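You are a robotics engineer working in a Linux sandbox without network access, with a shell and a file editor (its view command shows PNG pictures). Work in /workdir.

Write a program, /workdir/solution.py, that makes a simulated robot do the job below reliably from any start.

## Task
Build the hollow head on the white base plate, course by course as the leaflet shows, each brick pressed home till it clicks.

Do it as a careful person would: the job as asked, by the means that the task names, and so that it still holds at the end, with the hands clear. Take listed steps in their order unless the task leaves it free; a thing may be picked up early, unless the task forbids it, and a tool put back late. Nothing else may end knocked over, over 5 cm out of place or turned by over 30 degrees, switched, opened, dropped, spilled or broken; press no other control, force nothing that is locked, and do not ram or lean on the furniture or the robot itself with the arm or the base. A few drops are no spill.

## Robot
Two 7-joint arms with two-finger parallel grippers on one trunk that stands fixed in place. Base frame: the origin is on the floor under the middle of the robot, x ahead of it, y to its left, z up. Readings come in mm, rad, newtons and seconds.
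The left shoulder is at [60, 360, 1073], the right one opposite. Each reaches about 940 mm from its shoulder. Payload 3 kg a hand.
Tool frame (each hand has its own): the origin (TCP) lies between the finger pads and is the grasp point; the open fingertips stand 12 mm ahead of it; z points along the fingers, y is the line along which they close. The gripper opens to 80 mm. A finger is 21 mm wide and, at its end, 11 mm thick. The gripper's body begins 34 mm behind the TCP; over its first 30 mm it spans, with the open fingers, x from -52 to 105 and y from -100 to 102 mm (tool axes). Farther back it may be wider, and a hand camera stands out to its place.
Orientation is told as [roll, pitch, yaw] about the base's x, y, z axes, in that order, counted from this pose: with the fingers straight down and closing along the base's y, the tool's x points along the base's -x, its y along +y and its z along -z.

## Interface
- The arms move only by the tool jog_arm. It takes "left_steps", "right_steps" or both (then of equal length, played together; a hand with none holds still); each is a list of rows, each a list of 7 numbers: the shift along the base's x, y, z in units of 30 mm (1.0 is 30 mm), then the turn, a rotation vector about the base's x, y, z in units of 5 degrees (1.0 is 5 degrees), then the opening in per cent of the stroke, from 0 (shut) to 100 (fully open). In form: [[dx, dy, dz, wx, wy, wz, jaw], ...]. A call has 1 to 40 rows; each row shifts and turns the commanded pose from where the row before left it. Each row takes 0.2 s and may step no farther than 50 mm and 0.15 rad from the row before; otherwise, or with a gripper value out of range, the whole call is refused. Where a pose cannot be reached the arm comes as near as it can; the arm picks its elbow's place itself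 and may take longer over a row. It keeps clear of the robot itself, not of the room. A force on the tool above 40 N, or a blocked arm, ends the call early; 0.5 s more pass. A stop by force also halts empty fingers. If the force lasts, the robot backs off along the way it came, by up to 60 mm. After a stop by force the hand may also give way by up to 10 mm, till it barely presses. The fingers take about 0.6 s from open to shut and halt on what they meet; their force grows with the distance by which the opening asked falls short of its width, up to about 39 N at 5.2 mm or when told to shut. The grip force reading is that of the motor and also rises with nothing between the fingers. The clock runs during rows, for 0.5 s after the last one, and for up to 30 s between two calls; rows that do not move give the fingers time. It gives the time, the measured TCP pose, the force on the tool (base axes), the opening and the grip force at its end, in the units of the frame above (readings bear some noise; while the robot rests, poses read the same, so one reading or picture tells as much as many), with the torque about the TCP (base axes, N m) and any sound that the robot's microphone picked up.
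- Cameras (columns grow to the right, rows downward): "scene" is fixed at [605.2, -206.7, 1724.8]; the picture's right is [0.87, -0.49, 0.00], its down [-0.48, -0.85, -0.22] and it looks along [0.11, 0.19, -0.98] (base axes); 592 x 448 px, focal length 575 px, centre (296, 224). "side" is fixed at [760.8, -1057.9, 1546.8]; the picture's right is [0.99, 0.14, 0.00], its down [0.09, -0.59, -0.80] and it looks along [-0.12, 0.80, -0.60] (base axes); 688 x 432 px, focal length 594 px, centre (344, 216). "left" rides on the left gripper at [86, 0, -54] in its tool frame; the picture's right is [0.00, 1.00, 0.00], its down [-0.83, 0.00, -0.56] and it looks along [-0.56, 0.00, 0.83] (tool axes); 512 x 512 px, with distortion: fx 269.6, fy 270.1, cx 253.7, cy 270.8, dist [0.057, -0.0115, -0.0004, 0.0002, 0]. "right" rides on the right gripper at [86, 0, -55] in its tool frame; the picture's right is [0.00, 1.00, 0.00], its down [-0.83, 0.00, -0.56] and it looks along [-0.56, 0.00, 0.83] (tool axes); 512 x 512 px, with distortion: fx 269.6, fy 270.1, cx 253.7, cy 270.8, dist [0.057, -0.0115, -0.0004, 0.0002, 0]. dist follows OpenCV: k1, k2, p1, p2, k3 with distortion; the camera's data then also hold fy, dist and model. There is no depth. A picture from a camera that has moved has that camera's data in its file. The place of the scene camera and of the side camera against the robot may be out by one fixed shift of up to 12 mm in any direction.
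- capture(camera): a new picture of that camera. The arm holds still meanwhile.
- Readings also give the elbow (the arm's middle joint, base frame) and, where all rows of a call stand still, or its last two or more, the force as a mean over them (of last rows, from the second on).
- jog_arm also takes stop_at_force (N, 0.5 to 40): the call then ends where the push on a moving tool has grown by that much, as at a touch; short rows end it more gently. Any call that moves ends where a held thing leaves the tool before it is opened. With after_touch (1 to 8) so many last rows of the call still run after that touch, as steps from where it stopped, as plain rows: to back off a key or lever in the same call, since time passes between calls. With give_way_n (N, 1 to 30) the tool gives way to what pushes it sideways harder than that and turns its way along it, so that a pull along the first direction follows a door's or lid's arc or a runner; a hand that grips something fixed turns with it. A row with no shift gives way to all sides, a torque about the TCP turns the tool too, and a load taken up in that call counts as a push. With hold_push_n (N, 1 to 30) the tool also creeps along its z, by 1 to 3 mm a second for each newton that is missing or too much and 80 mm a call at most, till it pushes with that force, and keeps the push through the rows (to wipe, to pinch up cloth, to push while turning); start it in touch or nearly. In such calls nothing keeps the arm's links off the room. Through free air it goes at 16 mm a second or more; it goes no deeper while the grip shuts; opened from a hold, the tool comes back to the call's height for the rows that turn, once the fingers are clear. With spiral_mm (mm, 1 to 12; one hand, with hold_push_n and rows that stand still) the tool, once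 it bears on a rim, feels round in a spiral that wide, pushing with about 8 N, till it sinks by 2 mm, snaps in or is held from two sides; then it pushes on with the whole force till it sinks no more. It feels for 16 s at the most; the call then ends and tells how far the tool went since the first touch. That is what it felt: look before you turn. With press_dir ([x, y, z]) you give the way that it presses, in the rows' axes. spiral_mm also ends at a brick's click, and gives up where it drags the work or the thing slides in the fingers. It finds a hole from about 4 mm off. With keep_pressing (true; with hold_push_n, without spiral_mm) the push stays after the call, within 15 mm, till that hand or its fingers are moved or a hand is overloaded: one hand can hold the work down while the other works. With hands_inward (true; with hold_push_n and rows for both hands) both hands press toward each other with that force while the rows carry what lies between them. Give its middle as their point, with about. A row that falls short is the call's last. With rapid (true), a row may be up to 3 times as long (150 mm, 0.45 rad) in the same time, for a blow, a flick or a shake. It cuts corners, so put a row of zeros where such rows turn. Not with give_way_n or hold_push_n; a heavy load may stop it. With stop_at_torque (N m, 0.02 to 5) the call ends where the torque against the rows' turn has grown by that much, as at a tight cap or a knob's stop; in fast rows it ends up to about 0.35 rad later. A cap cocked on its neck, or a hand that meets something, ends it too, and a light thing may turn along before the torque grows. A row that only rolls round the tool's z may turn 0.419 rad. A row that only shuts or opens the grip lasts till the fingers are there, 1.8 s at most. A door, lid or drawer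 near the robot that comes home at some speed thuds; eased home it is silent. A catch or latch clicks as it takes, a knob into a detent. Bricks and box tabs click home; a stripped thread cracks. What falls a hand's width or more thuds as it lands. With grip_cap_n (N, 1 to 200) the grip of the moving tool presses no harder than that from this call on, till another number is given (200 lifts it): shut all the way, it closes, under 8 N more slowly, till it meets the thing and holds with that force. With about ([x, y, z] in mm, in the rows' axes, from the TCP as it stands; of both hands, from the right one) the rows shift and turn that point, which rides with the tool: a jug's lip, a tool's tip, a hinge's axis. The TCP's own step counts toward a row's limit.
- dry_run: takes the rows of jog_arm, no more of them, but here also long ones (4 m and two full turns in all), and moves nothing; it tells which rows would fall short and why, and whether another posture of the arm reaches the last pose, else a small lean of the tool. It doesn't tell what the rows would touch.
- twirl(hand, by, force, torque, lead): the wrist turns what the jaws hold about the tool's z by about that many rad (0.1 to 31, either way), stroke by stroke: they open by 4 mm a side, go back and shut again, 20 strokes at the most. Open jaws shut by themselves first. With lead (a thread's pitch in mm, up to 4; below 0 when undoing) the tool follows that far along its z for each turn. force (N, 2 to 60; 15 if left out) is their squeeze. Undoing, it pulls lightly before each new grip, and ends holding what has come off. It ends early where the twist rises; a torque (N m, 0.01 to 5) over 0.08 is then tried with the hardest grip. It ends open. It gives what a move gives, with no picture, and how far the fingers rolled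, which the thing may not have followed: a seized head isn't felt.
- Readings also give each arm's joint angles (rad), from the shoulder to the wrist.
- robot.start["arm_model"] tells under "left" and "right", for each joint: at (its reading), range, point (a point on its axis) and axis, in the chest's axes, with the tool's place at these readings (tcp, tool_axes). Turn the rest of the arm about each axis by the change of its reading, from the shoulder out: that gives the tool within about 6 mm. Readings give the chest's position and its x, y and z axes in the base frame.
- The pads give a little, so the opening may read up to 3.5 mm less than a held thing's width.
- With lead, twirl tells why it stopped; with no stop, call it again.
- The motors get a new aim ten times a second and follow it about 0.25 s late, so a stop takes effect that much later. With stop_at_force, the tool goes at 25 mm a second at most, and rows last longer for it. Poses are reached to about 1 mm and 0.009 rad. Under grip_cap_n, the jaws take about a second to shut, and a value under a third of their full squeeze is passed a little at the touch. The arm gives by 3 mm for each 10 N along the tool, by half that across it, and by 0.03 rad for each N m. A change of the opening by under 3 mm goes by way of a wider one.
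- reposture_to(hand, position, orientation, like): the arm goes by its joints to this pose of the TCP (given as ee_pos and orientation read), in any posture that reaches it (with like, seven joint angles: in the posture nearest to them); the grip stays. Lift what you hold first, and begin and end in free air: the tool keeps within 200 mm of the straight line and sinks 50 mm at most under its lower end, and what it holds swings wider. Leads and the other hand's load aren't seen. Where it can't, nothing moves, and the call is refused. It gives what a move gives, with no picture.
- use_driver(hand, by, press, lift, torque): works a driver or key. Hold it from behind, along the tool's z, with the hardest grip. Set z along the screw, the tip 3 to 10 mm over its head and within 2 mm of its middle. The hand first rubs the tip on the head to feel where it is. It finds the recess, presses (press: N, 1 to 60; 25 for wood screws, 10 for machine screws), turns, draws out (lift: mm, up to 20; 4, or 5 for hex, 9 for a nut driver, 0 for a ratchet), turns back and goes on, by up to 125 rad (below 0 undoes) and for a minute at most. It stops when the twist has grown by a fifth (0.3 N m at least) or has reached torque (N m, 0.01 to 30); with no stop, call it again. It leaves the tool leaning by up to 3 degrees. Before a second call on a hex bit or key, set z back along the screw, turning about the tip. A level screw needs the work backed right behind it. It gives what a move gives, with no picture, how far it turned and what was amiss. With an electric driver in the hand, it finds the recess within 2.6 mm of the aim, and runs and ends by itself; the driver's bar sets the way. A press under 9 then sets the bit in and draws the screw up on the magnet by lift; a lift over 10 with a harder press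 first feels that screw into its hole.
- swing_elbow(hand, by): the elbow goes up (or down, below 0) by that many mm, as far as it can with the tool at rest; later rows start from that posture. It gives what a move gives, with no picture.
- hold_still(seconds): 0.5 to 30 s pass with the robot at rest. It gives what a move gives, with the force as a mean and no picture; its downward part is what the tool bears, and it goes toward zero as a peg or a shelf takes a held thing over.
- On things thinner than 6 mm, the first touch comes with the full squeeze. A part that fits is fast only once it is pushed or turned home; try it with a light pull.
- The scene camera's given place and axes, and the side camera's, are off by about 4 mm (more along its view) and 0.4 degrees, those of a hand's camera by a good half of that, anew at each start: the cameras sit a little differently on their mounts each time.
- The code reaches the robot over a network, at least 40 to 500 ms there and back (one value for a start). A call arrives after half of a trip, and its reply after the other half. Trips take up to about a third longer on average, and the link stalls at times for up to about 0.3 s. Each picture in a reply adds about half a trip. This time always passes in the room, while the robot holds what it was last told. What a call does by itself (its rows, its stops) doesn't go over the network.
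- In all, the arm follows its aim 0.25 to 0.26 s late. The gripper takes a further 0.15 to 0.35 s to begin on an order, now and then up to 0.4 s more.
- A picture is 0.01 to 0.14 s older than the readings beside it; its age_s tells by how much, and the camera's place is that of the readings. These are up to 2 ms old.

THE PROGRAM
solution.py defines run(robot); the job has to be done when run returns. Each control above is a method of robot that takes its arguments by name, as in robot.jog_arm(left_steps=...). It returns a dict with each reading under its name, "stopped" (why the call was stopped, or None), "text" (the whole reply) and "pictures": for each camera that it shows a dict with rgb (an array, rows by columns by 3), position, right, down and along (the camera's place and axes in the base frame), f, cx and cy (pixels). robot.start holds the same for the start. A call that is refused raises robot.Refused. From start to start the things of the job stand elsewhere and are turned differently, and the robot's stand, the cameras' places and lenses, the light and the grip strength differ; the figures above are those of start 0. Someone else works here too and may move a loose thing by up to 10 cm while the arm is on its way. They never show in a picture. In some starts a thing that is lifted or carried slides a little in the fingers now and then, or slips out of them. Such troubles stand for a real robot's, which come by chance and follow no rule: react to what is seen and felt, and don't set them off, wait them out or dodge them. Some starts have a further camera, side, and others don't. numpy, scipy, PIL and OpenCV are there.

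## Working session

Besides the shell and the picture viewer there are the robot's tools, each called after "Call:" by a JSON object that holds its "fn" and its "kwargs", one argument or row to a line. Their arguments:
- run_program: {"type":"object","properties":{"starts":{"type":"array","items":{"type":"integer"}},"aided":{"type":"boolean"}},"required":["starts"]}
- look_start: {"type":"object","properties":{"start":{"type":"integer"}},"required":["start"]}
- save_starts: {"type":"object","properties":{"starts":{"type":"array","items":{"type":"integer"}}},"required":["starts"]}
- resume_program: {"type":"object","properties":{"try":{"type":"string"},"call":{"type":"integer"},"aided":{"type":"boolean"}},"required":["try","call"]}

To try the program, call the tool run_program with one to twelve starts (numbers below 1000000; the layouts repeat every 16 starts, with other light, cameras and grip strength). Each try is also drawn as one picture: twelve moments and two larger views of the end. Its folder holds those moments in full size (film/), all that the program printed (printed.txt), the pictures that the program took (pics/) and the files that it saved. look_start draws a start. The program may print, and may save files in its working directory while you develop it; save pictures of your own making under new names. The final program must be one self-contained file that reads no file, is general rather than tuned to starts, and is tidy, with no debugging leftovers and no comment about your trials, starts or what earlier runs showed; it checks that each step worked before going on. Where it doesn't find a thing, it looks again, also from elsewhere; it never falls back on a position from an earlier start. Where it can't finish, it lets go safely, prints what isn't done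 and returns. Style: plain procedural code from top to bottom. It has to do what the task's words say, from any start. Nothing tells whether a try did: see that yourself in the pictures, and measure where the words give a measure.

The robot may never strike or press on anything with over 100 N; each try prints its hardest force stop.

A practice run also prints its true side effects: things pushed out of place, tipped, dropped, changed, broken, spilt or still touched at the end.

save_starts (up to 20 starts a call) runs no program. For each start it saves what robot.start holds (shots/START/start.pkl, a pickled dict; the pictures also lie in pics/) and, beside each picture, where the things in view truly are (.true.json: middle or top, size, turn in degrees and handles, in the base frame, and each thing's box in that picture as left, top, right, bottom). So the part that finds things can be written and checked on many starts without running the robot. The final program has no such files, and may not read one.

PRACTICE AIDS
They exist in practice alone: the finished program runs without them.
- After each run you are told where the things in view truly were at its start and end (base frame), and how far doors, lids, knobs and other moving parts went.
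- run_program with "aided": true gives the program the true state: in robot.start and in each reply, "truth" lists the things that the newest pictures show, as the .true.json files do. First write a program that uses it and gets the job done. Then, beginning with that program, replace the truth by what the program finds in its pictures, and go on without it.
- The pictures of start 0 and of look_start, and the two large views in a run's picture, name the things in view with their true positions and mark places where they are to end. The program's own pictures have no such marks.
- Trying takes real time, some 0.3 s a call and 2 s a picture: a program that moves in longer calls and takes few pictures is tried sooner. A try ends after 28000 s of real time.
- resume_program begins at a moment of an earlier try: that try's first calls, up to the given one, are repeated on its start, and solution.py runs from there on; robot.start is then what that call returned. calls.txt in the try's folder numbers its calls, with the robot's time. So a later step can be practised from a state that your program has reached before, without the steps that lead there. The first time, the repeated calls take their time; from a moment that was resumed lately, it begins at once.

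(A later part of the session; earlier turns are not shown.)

Call:
{"fn": "run_program", "kwargs": {
  "starts": [212,213,214,215,216,217,218,219,220,221,222,223]
}}

```text
start 212: the program ran to its end; ended at 947 s after 558 calls; force stops 0; side effects: none; picture: runs/035_start212/film.png
truly, at the start (base frame, mm): white base plate middle [512.0, 103.0, 742.0], turned 30.0 degrees; black two-by-four brick middle [670.0, -91.0, 746.0], turned -62.0 degrees; yellow two-by-four brick middle [489.0, 255.0, 746.0], turned -35.0 degrees; black two-by-four brick middle [641.0, -157.0, 746.0], turned 3.0 degrees; black two-by-four brick middle [744.0, -102.0, 746.0], turned -171.0 degrees; black two-by-six brick middle [570.0, 269.0, 746.0], turned 164.0 degrees; black two-by-six brick middle [524.0, -34.0, 746.0], turned -30.0 degrees; black two-by-six brick middle [538.0, 386.0, 746.0], turned 117.0 degrees; black two-by-six brick middle [597.0, -59.0, 746.0], turned 147.0 degrees; black two-by-four brick middle [696.0, 15.0, 746.0], turned 121.0 degrees; black two-by-four brick middle [542.0, 211.0, 746.0], turned -75.0 degrees; black two-by-four brick middle [405.0, 310.0, 746.0], turned 43.0 degrees; yellow two-by-two brick middle [423.0, 136.0, 746.0], turned -19.0 degrees; black two-by-two brick middle [341.0, 193.0, 746.0], turned -32.0 degrees; yellow two-by-two brick middle [660.0, 88.0, 746.0], turned 138.0 degrees; black two-by-four brick middle [403.0, 201.0, 746.0], turned -49.0 degrees
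truly, at the end (base frame, mm): white base plate middle [514.0, 105.0, 742.0], turned 31.0 degrees; black two-by-four brick middle [493.0, 93.0, 768.0], turned -59.0 degrees; yellow two-by-four brick middle [526.0, 85.0, 749.0], turned 31.0 degrees; black two-by-four brick middle [534.0, 118.0, 768.0], turned -59.0 degrees; black two-by-four brick middle [501.0, 126.0, 778.0], turned -149.0 degrees; black two-by-six brick middle [508.0, 130.0, 758.0], turned -149.0 degrees; black two-by-six brick middle [519.0, 81.0, 758.0], turned 31.0 degrees; black two-by-six brick middle [538.0, 111.0, 758.0], turned 121.0 degrees; black two-by-six brick middle [489.0, 100.0, 758.0], turned 121.0 degrees; black two-by-four brick middle [534.0, 118.0, 749.0], turned 121.0 degrees; black two-by-four brick middle [501.0, 126.0, 749.0], turned 31.0 degrees; black two-by-four brick middle [501.0, 126.0, 768.0], turned 31.0 degrees; yellow two-by-two brick middle [512.0, 77.0, 768.0], turned -59.0 degrees; black two-by-two brick middle [526.0, 85.0, 768.0], turned 31.0 degrees; yellow two-by-two brick middle [540.0, 93.0, 768.0], turned 121.0 degrees; black two-by-four brick middle [493.0, 93.0, 749.0], turned -59.0 degrees
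18 of 18 bricks are pressed home.

start 213: the program ran to its end; ended at 942 s after 454 calls; force stops 1, the hardest at 40 N; side effects: none; picture: runs/035_start213/film.png
truly, at the start (base frame, mm): white base plate middle [524.0, -45.0, 742.0], turned -48.0 degrees; black two-by-four brick middle [742.0, -257.0, 746.0], turned 51.0 degrees; yellow two-by-four brick middle [420.0, 256.0, 746.0], turned -55.0 degrees; black two-by-four brick middle [663.0, -230.0, 746.0], turned -158.0 degrees; black two-by-four brick middle [816.0, -109.0, 746.0], turned -113.0 degrees; black two-by-six brick middle [553.0, 118.0, 746.0], turned 109.0 degrees; black two-by-six brick middle [690.0, -138.0, 746.0], turned -22.0 degrees; black two-by-six brick middle [511.0, 194.0, 746.0], turned -54.0 degrees; black two-by-six brick middle [589.0, -154.0, 746.0], turned 23.0 degrees; black two-by-four brick middle [766.0, -45.0, 746.0], turned -139.0 degrees; black two-by-four brick middle [577.0, 47.0, 746.0], turned -4.0 degrees; black two-by-four brick middle [469.0, 128.0, 746.0], turned -62.0 degrees; yellow two-by-two brick middle [436.0, 81.0, 746.0], turned 148.0 degrees; black two-by-two brick middle [390.0, 103.0, 746.0], turned -158.0 degrees; yellow two-by-two brick middle [640.0, -171.0, 746.0], turned -23.0 degrees; black two-by-four brick middle [363.0, 56.0, 746.0], turned -132.0 degrees
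truly, at the end (base frame, mm): white base plate middle [523.0, -48.0, 742.0], turned -47.0 degrees; black two-by-four brick middle [505.0, -65.0, 778.0], turned -47.0 degrees; yellow two-by-four brick middle [505.0, -65.0, 749.0], turned 133.0 degrees; black two-by-four brick middle [541.0, -32.0, 768.0], turned 133.0 degrees; black two-by-four brick middle [541.0, -32.0, 778.0], turned 133.0 degrees; black two-by-six brick middle [546.0, -38.0, 758.0], turned -47.0 degrees; black two-by-six brick middle [512.0, -25.0, 758.0], turned 43.0 degrees; black two-by-six brick middle [533.0, -71.0, 758.0], turned -137.0 degrees; black two-by-six brick middle [500.0, -59.0, 758.0], turned -47.0 degrees; black two-by-four brick middle [507.0, -31.0, 768.0], turned -137.0 degrees; black two-by-four brick middle [541.0, -32.0, 749.0], turned -47.0 degrees; black two-by-four brick middle [507.0, -31.0, 749.0], turned -137.0 degrees; yellow two-by-two brick middle [494.0, -53.0, 768.0], turned 133.0 degrees; black two-by-two brick middle [505.0, -65.0, 768.0], turned 133.0 degrees; yellow two-by-two brick middle [516.0, -76.0, 768.0], turned 43.0 degrees; black two-by-four brick middle [539.0, -66.0, 749.0], turned -137.0 degrees
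18 of 18 bricks are pressed home.

start 214: the program ran to its end; ended at 804 s after 513 calls; force stops 0; side effects: none; picture: runs/035_start214/film.png
truly, at the start (base frame, mm): white base plate middle [552.0, -12.0, 742.0], turned 1.0 degrees; black two-by-four brick middle [647.0, -246.0, 746.0], turned 56.0 degrees; yellow two-by-four brick middle [385.0, 182.0, 746.0], turned 166.0 degrees; black two-by-four brick middle [745.0, -191.0, 746.0], turned -1.0 degrees; black two-by-four brick middle [837.0, -224.0, 746.0], turned -129.0 degrees; black two-by-six brick middle [511.0, 155.0, 746.0], turned -119.0 degrees; black two-by-six brick middle [619.0, -182.0, 746.0], turned -47.0 degrees; black two-by-six brick middle [445.0, 158.0, 746.0], turned 33.0 degrees; black two-by-six brick middle [517.0, -171.0, 746.0], turned -44.0 degrees; black two-by-four brick middle [665.0, -121.0, 746.0], turned 16.0 degrees; black two-by-four brick middle [403.0, 3.0, 746.0], turned 112.0 degrees; black two-by-four brick middle [424.0, -62.0, 746.0], turned -20.0 degrees; yellow two-by-two brick middle [372.0, -29.0, 746.0], turned -41.0 degrees; black two-by-two brick middle [316.0, 36.0, 746.0], turned 154.0 degrees; yellow two-by-two brick middle [664.0, -50.0, 746.0], turned -11.0 degrees; black two-by-four brick middle [380.0, 68.0, 746.0], turned -49.0 degrees
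truly, at the end (base frame, mm): white base plate middle [549.0, -13.0, 742.0], turned 5.0 degrees; black two-by-four brick middle [525.0, -15.0, 768.0], turned 95.0 degrees; yellow two-by-four brick middle [551.0, -36.0, 749.0], turned -175.0 degrees; black two-by-four brick middle [573.0, -11.0, 768.0], turned 95.0 degrees; black two-by-four brick middle [547.0, 11.0, 778.0], turned -175.0 degrees; black two-by-six brick middle [555.0, 12.0, 758.0], turned -175.0 degrees; black two-by-six brick middle [525.0, -7.0, 758.0], turned 95.0 degrees; black two-by-six brick middle [574.0, -19.0, 758.0], turned 95.0 degrees; black two-by-six brick middle [543.0, -37.0, 758.0], turned 5.0 degrees; black two-by-four brick middle [573.0, -11.0, 749.0], turned 95.0 degrees; black two-by-four brick middle [525.0, -15.0, 749.0], turned 95.0 degrees; black two-by-four brick middle [547.0, 11.0, 749.0], turned 5.0 degrees; yellow two-by-two brick middle [567.0, -35.0, 768.0], turned 5.0 degrees; black two-by-two brick middle [551.0, -36.0, 768.0], turned 95.0 degrees; yellow two-by-two brick middle [535.0, -38.0, 768.0], turned 95.0 degrees; black two-by-four brick middle [547.0, 11.0, 768.0], turned -175.0 degrees
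18 of 18 bricks are pressed home.

start 215: the program ran to its end; ended at 925 s after 537 calls; force stops 0; side effects: none; picture: runs/035_start215/film.png
truly, at the start (base frame, mm): white base plate middle [552.0, 0.0, 742.0], turned 139.0 degrees; black two-by-four brick middle [686.0, -207.0, 746.0], turned 136.0 degrees; yellow two-by-four brick middle [462.0, 208.0, 746.0], turned 55.0 degrees; black two-by-four brick middle [738.0, -192.0, 746.0], turned -117.0 degrees; black two-by-four brick middle [620.0, -80.0, 746.0], turned 55.0 degrees; black two-by-six brick middle [556.0, 173.0, 746.0], turned -7.0 degrees; black two-by-six brick middle [690.0, 33.0, 746.0], turned -45.0 degrees; black two-by-six brick middle [514.0, 278.0, 746.0], turned 166.0 degrees; black two-by-six brick middle [513.0, -91.0, 746.0], turned 85.0 degrees; black two-by-four brick middle [706.0, -134.0, 746.0], turned 132.0 degrees; black two-by-four brick middle [452.0, 116.0, 746.0], turned -127.0 degrees; black two-by-four brick middle [591.0, 213.0, 746.0], turned -32.0 degrees; yellow two-by-two brick middle [510.0, 102.0, 746.0], turned -66.0 degrees; black two-by-two brick middle [308.0, 159.0, 746.0], turned -70.0 degrees; yellow two-by-two brick middle [708.0, -70.0, 746.0], turned -121.0 degrees; black two-by-four brick middle [380.0, 218.0, 746.0], turned -33.0 degrees
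truly, at the end (base frame, mm): white base plate middle [551.0, -4.0, 742.0], turned 136.0 degrees; black two-by-four brick middle [534.0, 12.0, 768.0], turned -134.0 degrees; yellow two-by-four brick middle [534.0, -22.0, 749.0], turned -44.0 degrees; black two-by-four brick middle [568.0, -21.0, 768.0], turned -134.0 degrees; black two-by-four brick middle [568.0, 13.0, 749.0], turned -44.0 degrees; black two-by-six brick middle [539.0, 18.0, 758.0], turned 46.0 degrees; black two-by-six brick middle [574.0, 7.0, 758.0], turned -44.0 degrees; black two-by-six brick middle [563.0, -27.0, 758.0], turned -134.0 degrees; black two-by-six brick middle [529.0, -16.0, 758.0], turned -44.0 degrees; black two-by-four brick middle [568.0, -21.0, 749.0], turned -134.0 degrees; black two-by-four brick middle [534.0, 12.0, 749.0], turned -134.0 degrees; black two-by-four brick middle [568.0, 13.0, 778.0], turned -44.0 degrees; yellow two-by-two brick middle [523.0, -10.0, 768.0], turned -44.0 degrees; black two-by-two brick middle [534.0, -22.0, 768.0], turned -134.0 degrees; yellow two-by-two brick middle [546.0, -33.0, 768.0], turned -134.0 degrees; black two-by-four brick middle [534.0, -22.0, 778.0], turned 136.0 degrees
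18 of 18 bricks are pressed home.

start 216: the program ran to its end; ended at 918 s after 527 calls; force stops 1, the hardest at 40 N; side effects: none; picture: runs/035_start216/film.png
truly, at the start (base frame, mm): white base plate middle [654.0, -65.0, 742.0], turned -54.0 degrees; black two-by-four brick middle [746.0, -252.0, 746.0], turned 140.0 degrees; yellow two-by-four brick middle [503.0, 127.0, 746.0], turned 83.0 degrees; black two-by-four brick middle [730.0, -208.0, 746.0], turned 51.0 degrees; black two-by-four brick middle [804.0, -265.0, 746.0], turned 170.0 degrees; black two-by-six brick middle [568.0, 148.0, 746.0], turned 28.0 degrees; black two-by-six brick middle [727.0, -139.0, 746.0], turned 68.0 degrees; black two-by-six brick middle [554.0, 241.0, 746.0], turned -57.0 degrees; black two-by-six brick middle [674.0, -232.0, 746.0], turned -177.0 degrees; black two-by-four brick middle [816.0, -177.0, 746.0], turned 130.0 degrees; black two-by-four brick middle [501.0, -24.0, 746.0], turned -29.0 degrees; black two-by-four brick middle [585.0, 77.0, 746.0], turned -171.0 degrees; yellow two-by-two brick middle [525.0, 80.0, 746.0], turned -44.0 degrees; black two-by-two brick middle [507.0, 202.0, 746.0], turned -82.0 degrees; yellow two-by-two brick middle [785.0, -113.0, 746.0], turned -38.0 degrees; black two-by-four brick middle [525.0, 12.0, 746.0], turned -45.0 degrees
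truly, at the end (base frame, mm): white base plate middle [651.0, -67.0, 742.0], turned -54.0 degrees; black two-by-four brick middle [637.0, -47.0, 768.0], turned -144.0 degrees; yellow two-by-four brick middle [632.0, -81.0, 749.0], turned -54.0 degrees; black two-by-four brick middle [665.0, -86.0, 749.0], turned 36.0 degrees; black two-by-four brick middle [665.0, -86.0, 768.0], turned -144.0 degrees; black two-by-six brick middle [659.0, -91.0, 758.0], turned 36.0 degrees; black two-by-six brick middle [627.0, -74.0, 758.0], turned -54.0 degrees; black two-by-six brick middle [643.0, -43.0, 758.0], turned -144.0 degrees; black two-by-six brick middle [675.0, -59.0, 758.0], turned 126.0 degrees; black two-by-four brick middle [671.0, -53.0, 768.0], turned 126.0 degrees; black two-by-four brick middle [637.0, -47.0, 749.0], turned 36.0 degrees; black two-by-four brick middle [671.0, -53.0, 778.0], turned 126.0 degrees; yellow two-by-two brick middle [641.0, -94.0, 768.0], turned -54.0 degrees; black two-by-two brick middle [632.0, -81.0, 768.0], turned -144.0 degrees; yellow two-by-two brick middle [622.0, -68.0, 768.0], turned -54.0 degrees; black two-by-four brick middle [671.0, -53.0, 749.0], turned -54.0 degrees
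18 of 18 bricks are pressed home.

start 217: the program ran to its end; ended at 1050 s after 685 calls; force stops 0; side effects: none; picture: runs/035_start217/film.png
truly, at the start (base frame, mm): white base plate middle [659.0, 127.0, 742.0], turned -47.0 degrees; black two-by-four brick middle [747.0, -21.0, 746.0], turned 150.0 degrees; yellow two-by-four brick middle [559.0, 362.0, 746.0], turned 161.0 degrees; black two-by-four brick middle [841.0, -94.0, 746.0], turned -170.0 degrees; black two-by-four brick middle [802.0, -54.0, 746.0], turned 27.0 degrees; black two-by-six brick middle [613.0, 318.0, 746.0], turned -162.0 degrees; black two-by-six brick middle [722.0, 56.0, 746.0], turned -93.0 degrees; black two-by-six brick middle [517.0, 419.0, 746.0], turned -174.0 degrees; black two-by-six brick middle [660.0, 5.0, 746.0], turned -49.0 degrees; black two-by-four brick middle [795.0, 130.0, 746.0], turned -140.0 degrees; black two-by-four brick middle [599.0, 45.0, 746.0], turned 152.0 degrees; black two-by-four brick middle [551.0, 167.0, 746.0], turned -74.0 degrees; yellow two-by-two brick middle [458.0, 204.0, 746.0], turned -119.0 degrees; black two-by-two brick middle [551.0, 301.0, 746.0], turned -149.0 degrees; yellow two-by-two brick middle [761.0, 197.0, 746.0], turned 66.0 degrees; black two-by-four brick middle [508.0, 226.0, 746.0], turned 62.0 degrees
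truly, at the end (base frame, mm): white base plate middle [689.0, 154.0, 742.0], turned -46.0 degrees; black two-by-four brick middle [707.0, 171.0, 768.0], turned 134.0 degrees; yellow two-by-four brick middle [672.0, 137.0, 749.0], turned 134.0 degrees; black two-by-four brick middle [707.0, 171.0, 778.0], turned 134.0 degrees; black two-by-four brick middle [672.0, 137.0, 778.0], turned -46.0 degrees; black two-by-six brick middle [678.0, 177.0, 758.0], turned -136.0 degrees; black two-by-six brick middle [667.0, 143.0, 758.0], turned -46.0 degrees; black two-by-six brick middle [700.0, 131.0, 758.0], turned -136.0 degrees; black two-by-six brick middle [712.0, 165.0, 758.0], turned -46.0 degrees; black two-by-four brick middle [707.0, 171.0, 749.0], turned 134.0 degrees; black two-by-four brick middle [706.0, 137.0, 749.0], turned -136.0 degrees; black two-by-four brick middle [673.0, 171.0, 749.0], turned 44.0 degrees; yellow two-by-two brick middle [661.0, 149.0, 768.0], turned -46.0 degrees; black two-by-two brick middle [672.0, 137.0, 768.0], turned 134.0 degrees; yellow two-by-two brick middle [683.0, 126.0, 768.0], turned 134.0 degrees; black two-by-four brick middle [673.0, 171.0, 768.0], turned 44.0 degrees
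18 of 18 bricks are pressed home.

start 218: the program ran to its end; ended at 1111 s after 634 calls; force stops 0; side effects: none; picture: runs/035_start218/film.png
truly, at the start (base frame, mm): white base plate middle [591.0, -85.0, 742.0], turned -66.0 degrees; black two-by-four brick middle [785.0, -89.0, 746.0], turned 100.0 degrees; yellow two-by-four brick middle [347.0, 102.0, 746.0], turned -78.0 degrees; black two-by-four brick middle [693.0, -262.0, 746.0], turned -144.0 degrees; black two-by-four brick middle [734.0, -220.0, 746.0], turned -38.0 degrees; black two-by-six brick middle [559.0, 118.0, 746.0], turned -33.0 degrees; black two-by-six brick middle [690.0, -173.0, 746.0], turned -48.0 degrees; black two-by-six brick middle [512.0, 185.0, 746.0], turned 51.0 degrees; black two-by-six brick middle [649.0, -234.0, 746.0], turned 28.0 degrees; black two-by-four brick middle [772.0, -13.0, 746.0], turned 109.0 degrees; black two-by-four brick middle [494.0, 2.0, 746.0], turned 148.0 degrees; black two-by-four brick middle [514.0, 61.0, 746.0], turned -18.0 degrees; yellow two-by-two brick middle [421.0, 4.0, 746.0], turned 13.0 degrees; black two-by-two brick middle [438.0, 195.0, 746.0], turned -135.0 degrees; yellow two-by-two brick middle [727.0, -144.0, 746.0], turned -127.0 degrees; black two-by-four brick middle [463.0, 129.0, 746.0], turned -32.0 degrees
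truly, at the end (base frame, mm): white base plate middle [596.0, -82.0, 742.0], turned -63.0 degrees; black two-by-four brick middle [606.0, -103.0, 749.0], turned 27.0 degrees; yellow two-by-four brick middle [574.0, -93.0, 749.0], turned -63.0 degrees; black two-by-four brick middle [585.0, -60.0, 768.0], turned -153.0 degrees; black two-by-four brick middle [617.0, -71.0, 768.0], turned 117.0 degrees; black two-by-six brick middle [592.0, -57.0, 758.0], turned 27.0 degrees; black two-by-six brick middle [571.0, -85.0, 758.0], turned 117.0 degrees; black two-by-six brick middle [599.0, -107.0, 758.0], turned 27.0 degrees; black two-by-six brick middle [621.0, -78.0, 758.0], turned 117.0 degrees; black two-by-four brick middle [617.0, -71.0, 778.0], turned 117.0 degrees; black two-by-four brick middle [617.0, -71.0, 749.0], turned -63.0 degrees; black two-by-four brick middle [585.0, -60.0, 749.0], turned 27.0 degrees; yellow two-by-two brick middle [581.0, -107.0, 768.0], turned 27.0 degrees; black two-by-two brick middle [574.0, -93.0, 768.0], turned -63.0 degrees; yellow two-by-two brick middle [567.0, -78.0, 768.0], turned -153.0 degrees; black two-by-four brick middle [574.0, -92.0, 778.0], turned 117.0 degrees
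18 of 18 bricks are pressed home.

start 219: the program ran to its end; ended at 963 s after 614 calls; force stops 0; side effects: none; picture: runs/035_start219/film.png
truly, at the start (base frame, mm): white base plate middle [602.0, 28.0, 742.0], turned 165.0 degrees; black two-by-four brick middle [661.0, -249.0, 746.0], turned -30.0 degrees; yellow two-by-four brick middle [360.0, 275.0, 746.0], turned -50.0 degrees; black two-by-four brick middle [704.0, -202.0, 746.0], turned -53.0 degrees; black two-by-four brick middle [727.0, -27.0, 746.0], turned 120.0 degrees; black two-by-six brick middle [521.0, 186.0, 746.0], turned 107.0 degrees; black two-by-six brick middle [649.0, -98.0, 746.0], turned -41.0 degrees; black two-by-six brick middle [454.0, 330.0, 746.0], turned 169.0 degrees; black two-by-six brick middle [585.0, -166.0, 746.0], turned -31.0 degrees; black two-by-four brick middle [766.0, -81.0, 746.0], turned 46.0 degrees; black two-by-four brick middle [407.0, 9.0, 746.0], turned -178.0 degrees; black two-by-four brick middle [468.0, 219.0, 746.0], turned -53.0 degrees; yellow two-by-two brick middle [404.0, 72.0, 746.0], turned 109.0 degrees; black two-by-two brick middle [423.0, 196.0, 746.0], turned 26.0 degrees; yellow two-by-two brick middle [614.0, -123.0, 746.0], turned -138.0 degrees; black two-by-four brick middle [327.0, 113.0, 746.0], turned 27.0 degrees
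truly, at the end (base frame, mm): white base plate middle [599.0, 33.0, 742.0], turned 167.0 degrees; black two-by-four brick middle [593.0, 10.0, 778.0], turned -13.0 degrees; yellow two-by-four brick middle [593.0, 10.0, 749.0], turned -13.0 degrees; black two-by-four brick middle [622.0, 28.0, 768.0], turned -103.0 degrees; black two-by-four brick middle [604.0, 57.0, 749.0], turned 167.0 degrees; black two-by-six brick middle [612.0, 55.0, 758.0], turned 167.0 degrees; black two-by-six brick middle [586.0, 12.0, 758.0], turned -13.0 degrees; black two-by-six brick middle [620.0, 20.0, 758.0], turned 77.0 degrees; black two-by-six brick middle [577.0, 46.0, 758.0], turned -103.0 degrees; black two-by-four brick middle [575.0, 39.0, 768.0], turned -103.0 degrees; black two-by-four brick middle [575.0, 39.0, 749.0], turned 77.0 degrees; black two-by-four brick middle [622.0, 28.0, 749.0], turned -103.0 degrees; yellow two-by-two brick middle [609.0, 6.0, 768.0], turned 77.0 degrees; black two-by-two brick middle [593.0, 10.0, 768.0], turned 77.0 degrees; yellow two-by-two brick middle [578.0, 13.0, 768.0], turned 167.0 degrees; black two-by-four brick middle [604.0, 57.0, 768.0], turned -13.0 degrees
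18 of 18 bricks are pressed home.

start 220: the program ran to its end; ended at 1105 s after 600 calls; force stops 4, the hardest at 40 N; side effects: none; picture: runs/035_start220/film.png
truly, at the start (base frame, mm): white base plate middle [599.0, 47.0, 742.0], turned -22.0 degrees; black two-by-four brick middle [675.0, -21.0, 746.0], turned 141.0 degrees; yellow two-by-four brick middle [485.0, 236.0, 746.0], turned 121.0 degrees; black two-by-four brick middle [715.0, -152.0, 746.0], turned -147.0 degrees; black two-by-four brick middle [808.0, -82.0, 746.0], turned 116.0 degrees; black two-by-six brick middle [592.0, 346.0, 746.0], turned -99.0 degrees; black two-by-six brick middle [719.0, 5.0, 746.0], turned -165.0 degrees; black two-by-six brick middle [593.0, 425.0, 746.0], turned -36.0 degrees; black two-by-six brick middle [674.0, -115.0, 746.0], turned 139.0 degrees; black two-by-four brick middle [771.0, 56.0, 746.0], turned 103.0 degrees; black two-by-four brick middle [624.0, 215.0, 746.0], turned 0.0 degrees; black two-by-four brick middle [540.0, 294.0, 746.0], turned 110.0 degrees; yellow two-by-two brick middle [476.0, 175.0, 746.0], turned 73.0 degrees; black two-by-two brick middle [450.0, 359.0, 746.0], turned 69.0 degrees; yellow two-by-two brick middle [667.0, 147.0, 746.0], turned -131.0 degrees; black two-by-four brick middle [545.0, 205.0, 746.0], turned -18.0 degrees
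truly, at the end (base frame, mm): white base plate middle [593.0, 52.0, 742.0], turned -22.0 degrees; black two-by-four brick middle [602.0, 74.0, 768.0], turned 158.0 degrees; yellow two-by-four brick middle [584.0, 30.0, 749.0], turned 157.0 degrees; black two-by-four brick middle [584.0, 30.0, 778.0], turned 158.0 degrees; black two-by-four brick middle [602.0, 74.0, 778.0], turned 158.0 degrees; black two-by-six brick middle [574.0, 68.0, 758.0], turned -112.0 degrees; black two-by-six brick middle [577.0, 33.0, 758.0], turned 157.0 degrees; black two-by-six brick middle [613.0, 35.0, 758.0], turned -112.0 degrees; black two-by-six brick middle [610.0, 71.0, 758.0], turned 158.0 degrees; black two-by-four brick middle [616.0, 43.0, 768.0], turned 68.0 degrees; black two-by-four brick middle [571.0, 61.0, 749.0], turned -112.0 degrees; black two-by-four brick middle [571.0, 61.0, 768.0], turned 68.0 degrees; yellow two-by-two brick middle [599.0, 23.0, 768.0], turned -22.0 degrees; black two-by-two brick middle [584.0, 30.0, 768.0], turned 67.0 degrees; yellow two-by-two brick middle [569.0, 36.0, 768.0], turned 158.0 degrees; black two-by-four brick middle [603.0, 74.0, 749.0], turned -22.0 degrees
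18 of 18 bricks are pressed home.

start 221: the program ran to its end; ended at 1252 s after 736 calls; force stops 0; side effects: none; picture: runs/035_start221/film.png
truly, at the start (base frame, mm): white base plate middle [336.0, -324.0, 742.0], turned 135.0 degrees; black two-by-four brick middle [433.0, -635.0, 746.0], turned -172.0 degrees; yellow two-by-four brick middle [475.0, -113.0, 746.0], turned -11.0 degrees; black two-by-four brick middle [352.0, -564.0, 746.0], turned -46.0 degrees; black two-by-four brick middle [438.0, -572.0, 746.0], turned -40.0 degrees; black two-by-six brick middle [576.0, -191.0, 746.0], turned -30.0 degrees; black two-by-six brick middle [470.0, -392.0, 746.0], turned -77.0 degrees; black two-by-six brick middle [525.0, -84.0, 746.0], turned 113.0 degrees; black two-by-six brick middle [393.0, -507.0, 746.0], turned -51.0 degrees; black two-by-four brick middle [463.0, -527.0, 746.0], turned -171.0 degrees; black two-by-four brick middle [398.0, -197.0, 746.0], turned -66.0 degrees; black two-by-four brick middle [501.0, -172.0, 746.0], turned -79.0 degrees; yellow two-by-two brick middle [295.0, -176.0, 746.0], turned -85.0 degrees; black two-by-two brick middle [351.0, -59.0, 746.0], turned -67.0 degrees; yellow two-by-two brick middle [341.0, -471.0, 746.0], turned 73.0 degrees; black two-by-four brick middle [404.0, -111.0, 746.0], turned -88.0 degrees
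truly, at the end (base frame, mm): white base plate middle [370.0, -324.0, 742.0], turned 129.0 degrees; black two-by-four brick middle [352.0, -339.0, 778.0], turned -51.0 degrees; yellow two-by-four brick middle [352.0, -339.0, 749.0], turned -51.0 degrees; black two-by-four brick middle [355.0, -306.0, 768.0], turned -141.0 degrees; black two-by-four brick middle [385.0, -343.0, 768.0], turned -141.0 degrees; black two-by-six brick middle [379.0, -348.0, 758.0], turned -141.0 degrees; black two-by-six brick middle [394.0, -315.0, 758.0], turned -51.0 degrees; black two-by-six brick middle [347.0, -333.0, 758.0], turned 129.0 degrees; black two-by-six brick middle [362.0, -300.0, 758.0], turned -141.0 degrees; black two-by-four brick middle [389.0, -309.0, 768.0], turned -51.0 degrees; black two-by-four brick middle [389.0, -309.0, 749.0], turned -51.0 degrees; black two-by-four brick middle [355.0, -305.0, 749.0], turned -141.0 degrees; yellow two-by-two brick middle [342.0, -327.0, 768.0], turned -141.0 degrees; black two-by-two brick middle [352.0, -339.0, 768.0], turned -51.0 degrees; yellow two-by-two brick middle [362.0, -352.0, 768.0], turned 39.0 degrees; black two-by-four brick middle [385.0, -343.0, 749.0], turned -141.0 degrees
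18 of 18 bricks are pressed home.

start 222: the program ran to its end; ended at 1035 s after 583 calls; force stops 1, the hardest at 40 N; side effects: none; picture: runs/035_start222/film.png
truly, at the start (base frame, mm): white base plate middle [561.0, -38.0, 742.0], turned -38.0 degrees; black two-by-four brick middle [652.0, -130.0, 746.0], turned -137.0 degrees; yellow two-by-four brick middle [457.0, 219.0, 746.0], turned -65.0 degrees; black two-by-four brick middle [694.0, -159.0, 746.0], turned -171.0 degrees; black two-by-four brick middle [802.0, -132.0, 746.0], turned -36.0 degrees; black two-by-six brick middle [502.0, 248.0, 746.0], turned -41.0 degrees; black two-by-six brick middle [707.0, -32.0, 746.0], turned -19.0 degrees; black two-by-six brick middle [376.0, 229.0, 746.0], turned 44.0 degrees; black two-by-six brick middle [589.0, -154.0, 746.0], turned -128.0 degrees; black two-by-four brick middle [752.0, -161.0, 746.0], turned -121.0 degrees; black two-by-four brick middle [565.0, 77.0, 746.0], turned -39.0 degrees; black two-by-four brick middle [590.0, 153.0, 746.0], turned -72.0 degrees; yellow two-by-two brick middle [440.0, 157.0, 746.0], turned 127.0 degrees; black two-by-two brick middle [386.0, 189.0, 746.0], turned 2.0 degrees; yellow two-by-two brick middle [681.0, 28.0, 746.0], turned -2.0 degrees; black two-by-four brick middle [450.0, 104.0, 746.0], turned -52.0 degrees
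truly, at the end (base frame, mm): white base plate middle [556.0, -39.0, 742.0], turned -36.0 degrees; black two-by-four brick middle [537.0, -24.0, 749.0], turned -126.0 degrees; yellow two-by-four brick middle [542.0, -58.0, 749.0], turned 144.0 degrees; black two-by-four brick middle [570.0, -19.0, 768.0], turned 144.0 degrees; black two-by-four brick middle [542.0, -58.0, 778.0], turned -36.0 degrees; black two-by-six brick middle [571.0, -59.0, 758.0], turned -126.0 degrees; black two-by-six brick middle [577.0, -24.0, 758.0], turned -36.0 degrees; black two-by-six brick middle [541.0, -18.0, 758.0], turned 54.0 degrees; black two-by-six brick middle [535.0, -53.0, 758.0], turned 144.0 degrees; black two-by-four brick middle [537.0, -24.0, 768.0], turned -126.0 degrees; black two-by-four brick middle [570.0, -19.0, 749.0], turned -36.0 degrees; black two-by-four brick middle [570.0, -19.0, 778.0], turned 144.0 degrees; yellow two-by-two brick middle [529.0, -48.0, 768.0], turned 144.0 degrees; black two-by-two brick middle [542.0, -58.0, 768.0], turned -126.0 degrees; yellow two-by-two brick middle [555.0, -67.0, 768.0], turned -36.0 degrees; black two-by-four brick middle [575.0, -53.0, 749.0], turned -126.0 degrees
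18 of 18 bricks are pressed home.

start 223: the program ran to its end; ended at 839 s after 500 calls; force stops 0; side effects: none; picture: runs/035_start223/film.png
truly, at the start (base frame, mm): white base plate middle [570.0, 83.0, 742.0], turned 36.0 degrees; black two-by-four brick middle [716.0, -119.0, 746.0], turned 122.0 degrees; yellow two-by-four brick middle [509.0, 387.0, 746.0], turned -55.0 degrees; black two-by-four brick middle [794.0, -141.0, 746.0], turned -166.0 degrees; black two-by-four brick middle [868.0, 32.0, 746.0], turned -109.0 degrees; black two-by-six brick middle [631.0, 257.0, 746.0], turned -4.0 degrees; black two-by-six brick middle [684.0, 130.0, 746.0], turned 48.0 degrees; black two-by-six brick middle [555.0, 346.0, 746.0], turned 32.0 degrees; black two-by-six brick middle [662.0, -52.0, 746.0], turned 120.0 degrees; black two-by-four brick middle [779.0, -33.0, 746.0], turned 90.0 degrees; black two-by-four brick middle [571.0, 230.0, 746.0], turned -12.0 degrees; black two-by-four brick middle [496.0, 242.0, 746.0], turned -16.0 degrees; yellow two-by-two brick middle [446.0, 218.0, 746.0], turned -114.0 degrees; black two-by-two brick middle [456.0, 342.0, 746.0], turned 10.0 degrees; yellow two-by-two brick middle [631.0, 14.0, 746.0], turned 93.0 degrees; black two-by-four brick middle [493.0, 142.0, 746.0], turned -40.0 degrees
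truly, at the end (base frame, mm): white base plate middle [564.0, 89.0, 742.0], turned 32.0 degrees; black two-by-four brick middle [584.0, 101.0, 768.0], turned 122.0 degrees; yellow two-by-four brick middle [576.0, 68.0, 749.0], turned 32.0 degrees; black two-by-four brick middle [551.0, 109.0, 778.0], turned -148.0 degrees; black two-by-four brick middle [576.0, 68.0, 778.0], turned -148.0 degrees; black two-by-six brick middle [539.0, 83.0, 758.0], turned -58.0 degrees; black two-by-six brick middle [570.0, 64.0, 758.0], turned 32.0 degrees; black two-by-six brick middle [588.0, 94.0, 758.0], turned -58.0 degrees; black two-by-six brick middle [558.0, 113.0, 758.0], turned -148.0 degrees; black two-by-four brick middle [543.0, 76.0, 768.0], turned 122.0 degrees; black two-by-four brick middle [543.0, 76.0, 749.0], turned -58.0 degrees; black two-by-four brick middle [584.0, 101.0, 749.0], turned -58.0 degrees; yellow two-by-two brick middle [590.0, 77.0, 768.0], turned -148.0 degrees; black two-by-two brick middle [576.0, 68.0, 768.0], turned 32.0 degrees; yellow two-by-two brick middle [563.0, 60.0, 768.0], turned 32.0 degrees; black two-by-four brick middle [551.0, 109.0, 749.0], turned 32.0 degrees
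18 of 18 bricks are pressed home.
```

```bash
cd /workdir; cmp solution.py dev/old/final_a.py && echo same; wc -l solution.py; ls runs | tail -15; for d in runs/035_start*; do echo $d; cat $d/printed.txt | tail -5; done; ls runs/035_start217
```

```text
same
1611 solution.py
034_start209
034_start210
034_start211
035_start212
035_start213
035_start214
035_start215
035_start216
035_start217
035_start218
035_start219
035_start220
035_start221
035_start222
035_start223
runs/035_start212
18 of 18 bricks are pressed home.
runs/035_start213
18 of 18 bricks are pressed home.
runs/035_start214
18 of 18 bricks are pressed home.
runs/035_start215
18 of 18 bricks are pressed home.
runs/035_start216
18 of 18 bricks are pressed home.
runs/035_start217
18 of 18 bricks are pressed home.
runs/035_start218
18 of 18 bricks are pressed home.
runs/035_start219
18 of 18 bricks are pressed home.
runs/035_start220
18 of 18 bricks are pressed home.
runs/035_start221
18 of 18 bricks are pressed home.
runs/035_start222
18 of 18 bricks are pressed home.
runs/035_start223
18 of 18 bricks are pressed home.
calls.txt
film
film.png
pics
printed.txt
solution.py
```

View /workdir/runs/035_start217/film.png

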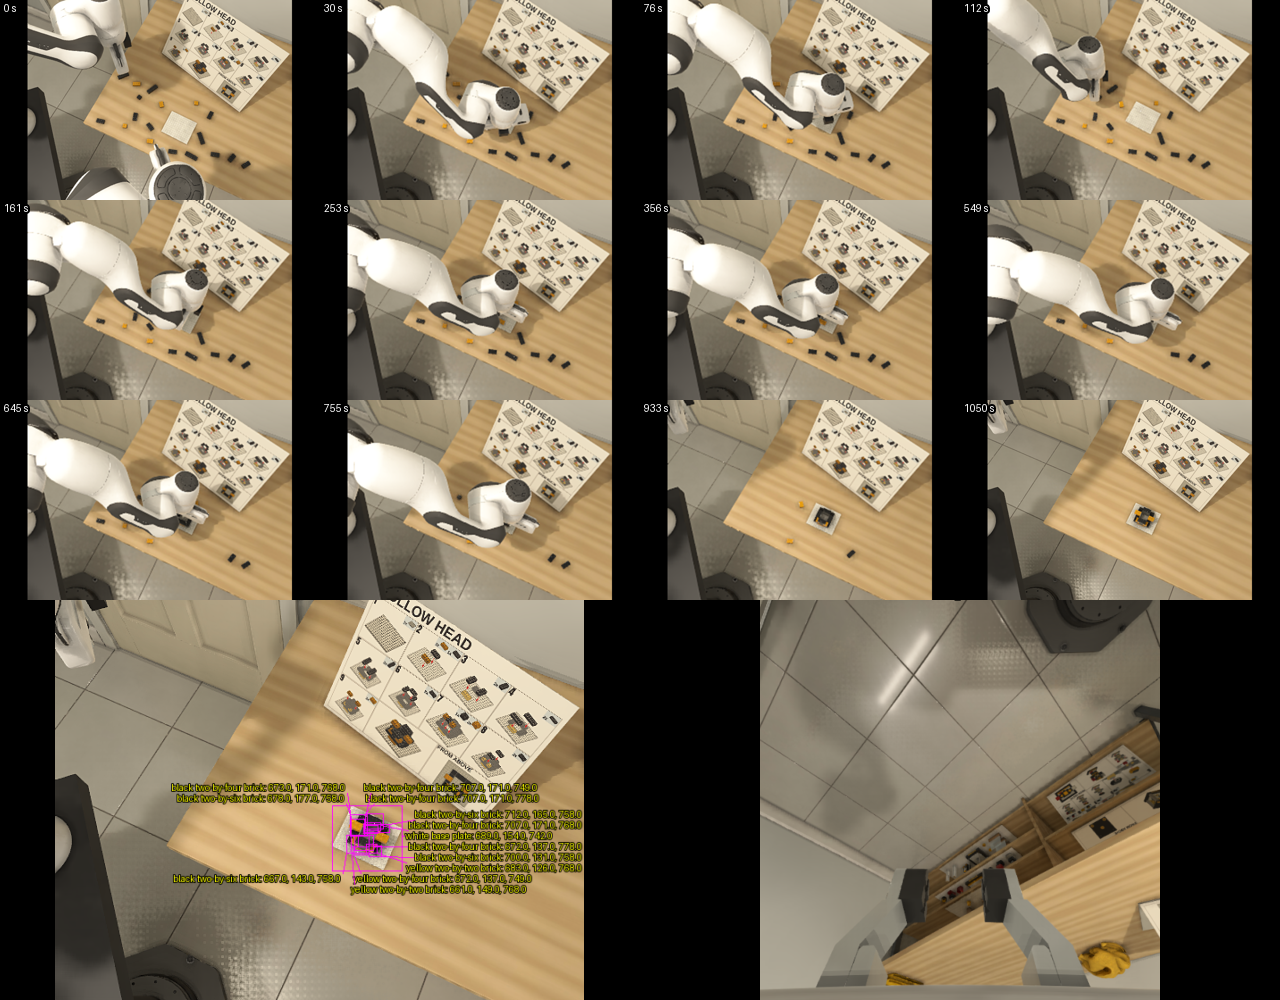

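```bash
cd /workdir; sed -n 1,70p runs/035_start217/calls.txt | cut -c1-220; grep -n "def " solution.py | sed -n 1,140p
```

```text
1 2.4 s jog_arm
2 5.8 s jog_arm
3 5.9 s capture
4 6.0 s capture
5 12.2 s jog_arm
6 12.2 s capture
7 18.3 s jog_arm
8 18.4 s capture
9 22.4 s jog_arm
10 22.4 s capture
11 24.2 s jog_arm
12 24.3 s capture
13 26.8 s jog_arm
14 26.8 s capture
15 29.9 s jog_arm
16 30.0 s capture
17 32.9 s jog_arm
18 32.9 s capture
19 36.8 s jog_arm
20 36.8 s capture
21 39.4 s jog_arm
22 39.5 s capture
23 43.0 s jog_arm
24 43.0 s capture
25 45.0 s jog_arm
26 45.1 s capture
27 49.4 s jog_arm
28 50.8 s swing_elbow
29 50.8 s capture
30 51.0 s capture
31 57.0 s jog_arm
32 57.3 s capture
33 64.3 s jog_arm
34 64.4 s capture
35 68.1 s jog_arm
36 68.2 s capture
37 70.0 s jog_arm
38 70.0 s capture
39 72.5 s jog_arm
40 72.6 s capture
41 75.6 s jog_arm
42 75.7 s capture
43 78.5 s jog_arm
44 78.6 s capture
45 83.0 s jog_arm
46 83.0 s capture
47 86.1 s jog_arm
48 86.1 s capture
49 89.6 s jog_arm
50 89.7 s capture
51 91.6 s jog_arm
52 91.7 s capture
53 96.0 s jog_arm
54 97.5 s swing_elbow
55 97.5 s capture
56 97.7 s capture
57 105.2 s jog_arm
58 105.2 s capture
59 106.7 s jog_arm
60 109.7 s jog_arm
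61 110.7 s jog_arm
62 112.3 s jog_arm
63 115.7 s jog_arm
64 115.7 s capture
65 117.3 s jog_arm
66 120.1 s jog_arm
67 121.1 s jog_arm
68 122.1 s jog_arm
69 123.0 s jog_arm
70 124.0 s jog_arm
60:def pose(position=(0, 0, 0), turn=(0, 0, 0)):
67:def level(x, y, z, yaw=0.0):
72:def raised(matrix, by):
76:def twist(six):
80:def turn_of(matrix):
84:def yaw_of(matrix):
88:def apart(first, second):
93:def wrapped(angle, period=2 * np.pi):
97:def put(matrix, points):
102:def box(low, high):
106:def grid(*axes):
110:def brick_half(length):
114:def brick_corners(length):
120:def brick_points(length):
126:def seat_of(part):
131:def built_solids(parts, plate):
135:def plate_solid(plate):
139:def leaflet_solid(leaflet):
145:def finger_solids(opening):
159:def make_view(picture):
174:def lens_map(lens, points):
184:def project(view, points):
188:def on_level(view, pixels, z):
197:def grain_at(view, place):
202:def sample(image, pixels, method=cv2.INTER_LINEAR):
209:def open_part(view, solids=(), margin=0):
219:def whiteness(view):
226:def bare_share(view, points, solids=()):
235:def search_plate(view, heights, solids=()):
257:def printed_part(white):
264:def search_leaflet(views, plate):
272:    def rim(margin):
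276:    def stands(trials, sheet):
300:def fit_outline(view, outline, rim, corners, middle):
324:def blobs_of(mask, size):
333:def ring_of(blob):
339:def sharp_edges(view):
345:def search_bricks(view, table, solids, tolerance=1.2):
381:def stray_signs(view, colour, plate, alike, unlike):
400:def sum_within(image, pixels):
408:def fit_stray(views, signs, stray, heights_at):
439:def tubes_seen(views, place, length):
453:def right_way_round(views, place, length):
460:def find_edges(view, seen, marks, ridges, reach):
483:def plate_marks(eye):
501:def fit_plate(view, start, slack, built=(), solids=(), widest=14):
516:        def misfit(trial):
530:def near_end(view, place, length):
543:def box_gaps(points, place, half, high):
550:def blocks(job, but=None):
557:def thing_gaps(job, points, but=None):
561:def solid_gaps(job, points, but=None):
566:def height_map(job, spot):
578:def leaflet_gap(job, points):
587:def other_hand(hand):
591:def bearing(job, hand, place):
597:def wrist_turn(job, hand, place):
602:def leeway(job, hand, place):
615:def seat_leeway(job, hand, plate):
622:def finger_room(job, place, opening, but):
633:def tool(job, hand):
639:def force(job, hand):
643:def stepped(place, step):
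647:def jog(job, hand, steps, rests=0, **options):
662:def step_between(start, goal):
667:def way_between(job, hand, start, goal, stride=40.0):
676:def follow(job, hand, poses, rests=0, **options):
692:def lift(job, hand):
698:def feel_to(job, hand, goal):
703:def travel(job, hand, goal):
731:def settle(job, hand, goal, within):
741:def set_jaws(job, hand, opening):
748:def wrist_over(job, hand):
754:def unfold(job, hand):
771:def park(job, hand):
787:def press(job, hand, most):
813:def look(job, camera):
826:def overview(job):
833:def standing_solids(job):
837:def same_kind(first, second):
841:def note_bricks(job, view):
858:def note_room(job, views):
870:def set_plate(job, plate):
877:def view_pose(job, ahead, height, yaw, tilt=0.0, aside=0.0):
882:def search_from(job, height, heights):
895:def adjust_camera(job, shots, mount, lens):
899:    def unpack(change):
903:    def misfit(change):
915:def calibrate(job):
939:def survey(job):
968:def listed(job, part):
974:def inspect(job, brick, hand, above):
993:def note_stray(job, kind, place, doubt):
1000:def look_round(job, spot):
1017:def locate(job, stray):
1031:def search(job, part):
1057:def by_preference(job):
1062:def reach_with(job, hand, goal):
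1085:def build_grips(job, part, along, height):
1096:def uprightness(place, length):
1102:def carry_grips(job, brick):
1131:def choose_grip(job, brick, grips):
1145:def holds(job, hand):
1149:def footing(place, brick, flip):
1159:def grab(job, brick, grips):
1182:def pick(job, brick, grips):
1203:def on_table(job, point):
1208:def free_spots(job, near):
1218:def resting_places(job):
1234:def held_solid(job):
1238:def put_down(job, suspect=False):
1271:def rescue(job, stray):
1284:def take(job, part, height):
1311:def neighbour_sides(job, part):
1313:    def half(other):
1325:def refit_plate(job, view):
1336:def sight(job, part, attempt):
1362:def seat_offset(job, part):
1371:def touch_beside(job, part, away, height):
1400:def seek(job, part, off, height, sinks):
1424:def over_seat(job, part, height):
1429:def press_on_top(job, part):
1439:def straddle(job, part, height):
1448:def set_between(job, part):
1467:def set_on_studs(job, part, away):
1494:def find_plate_again(job):
1502:def better_shift(job):
1506:    def worth(shift):
1517:def make_room(job):
1537:def easier_way(job, part):
1539:    def ease(turn):
1547:def build(job, planned):
1572:def new_job(robot):
1594:def run(robot):
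```

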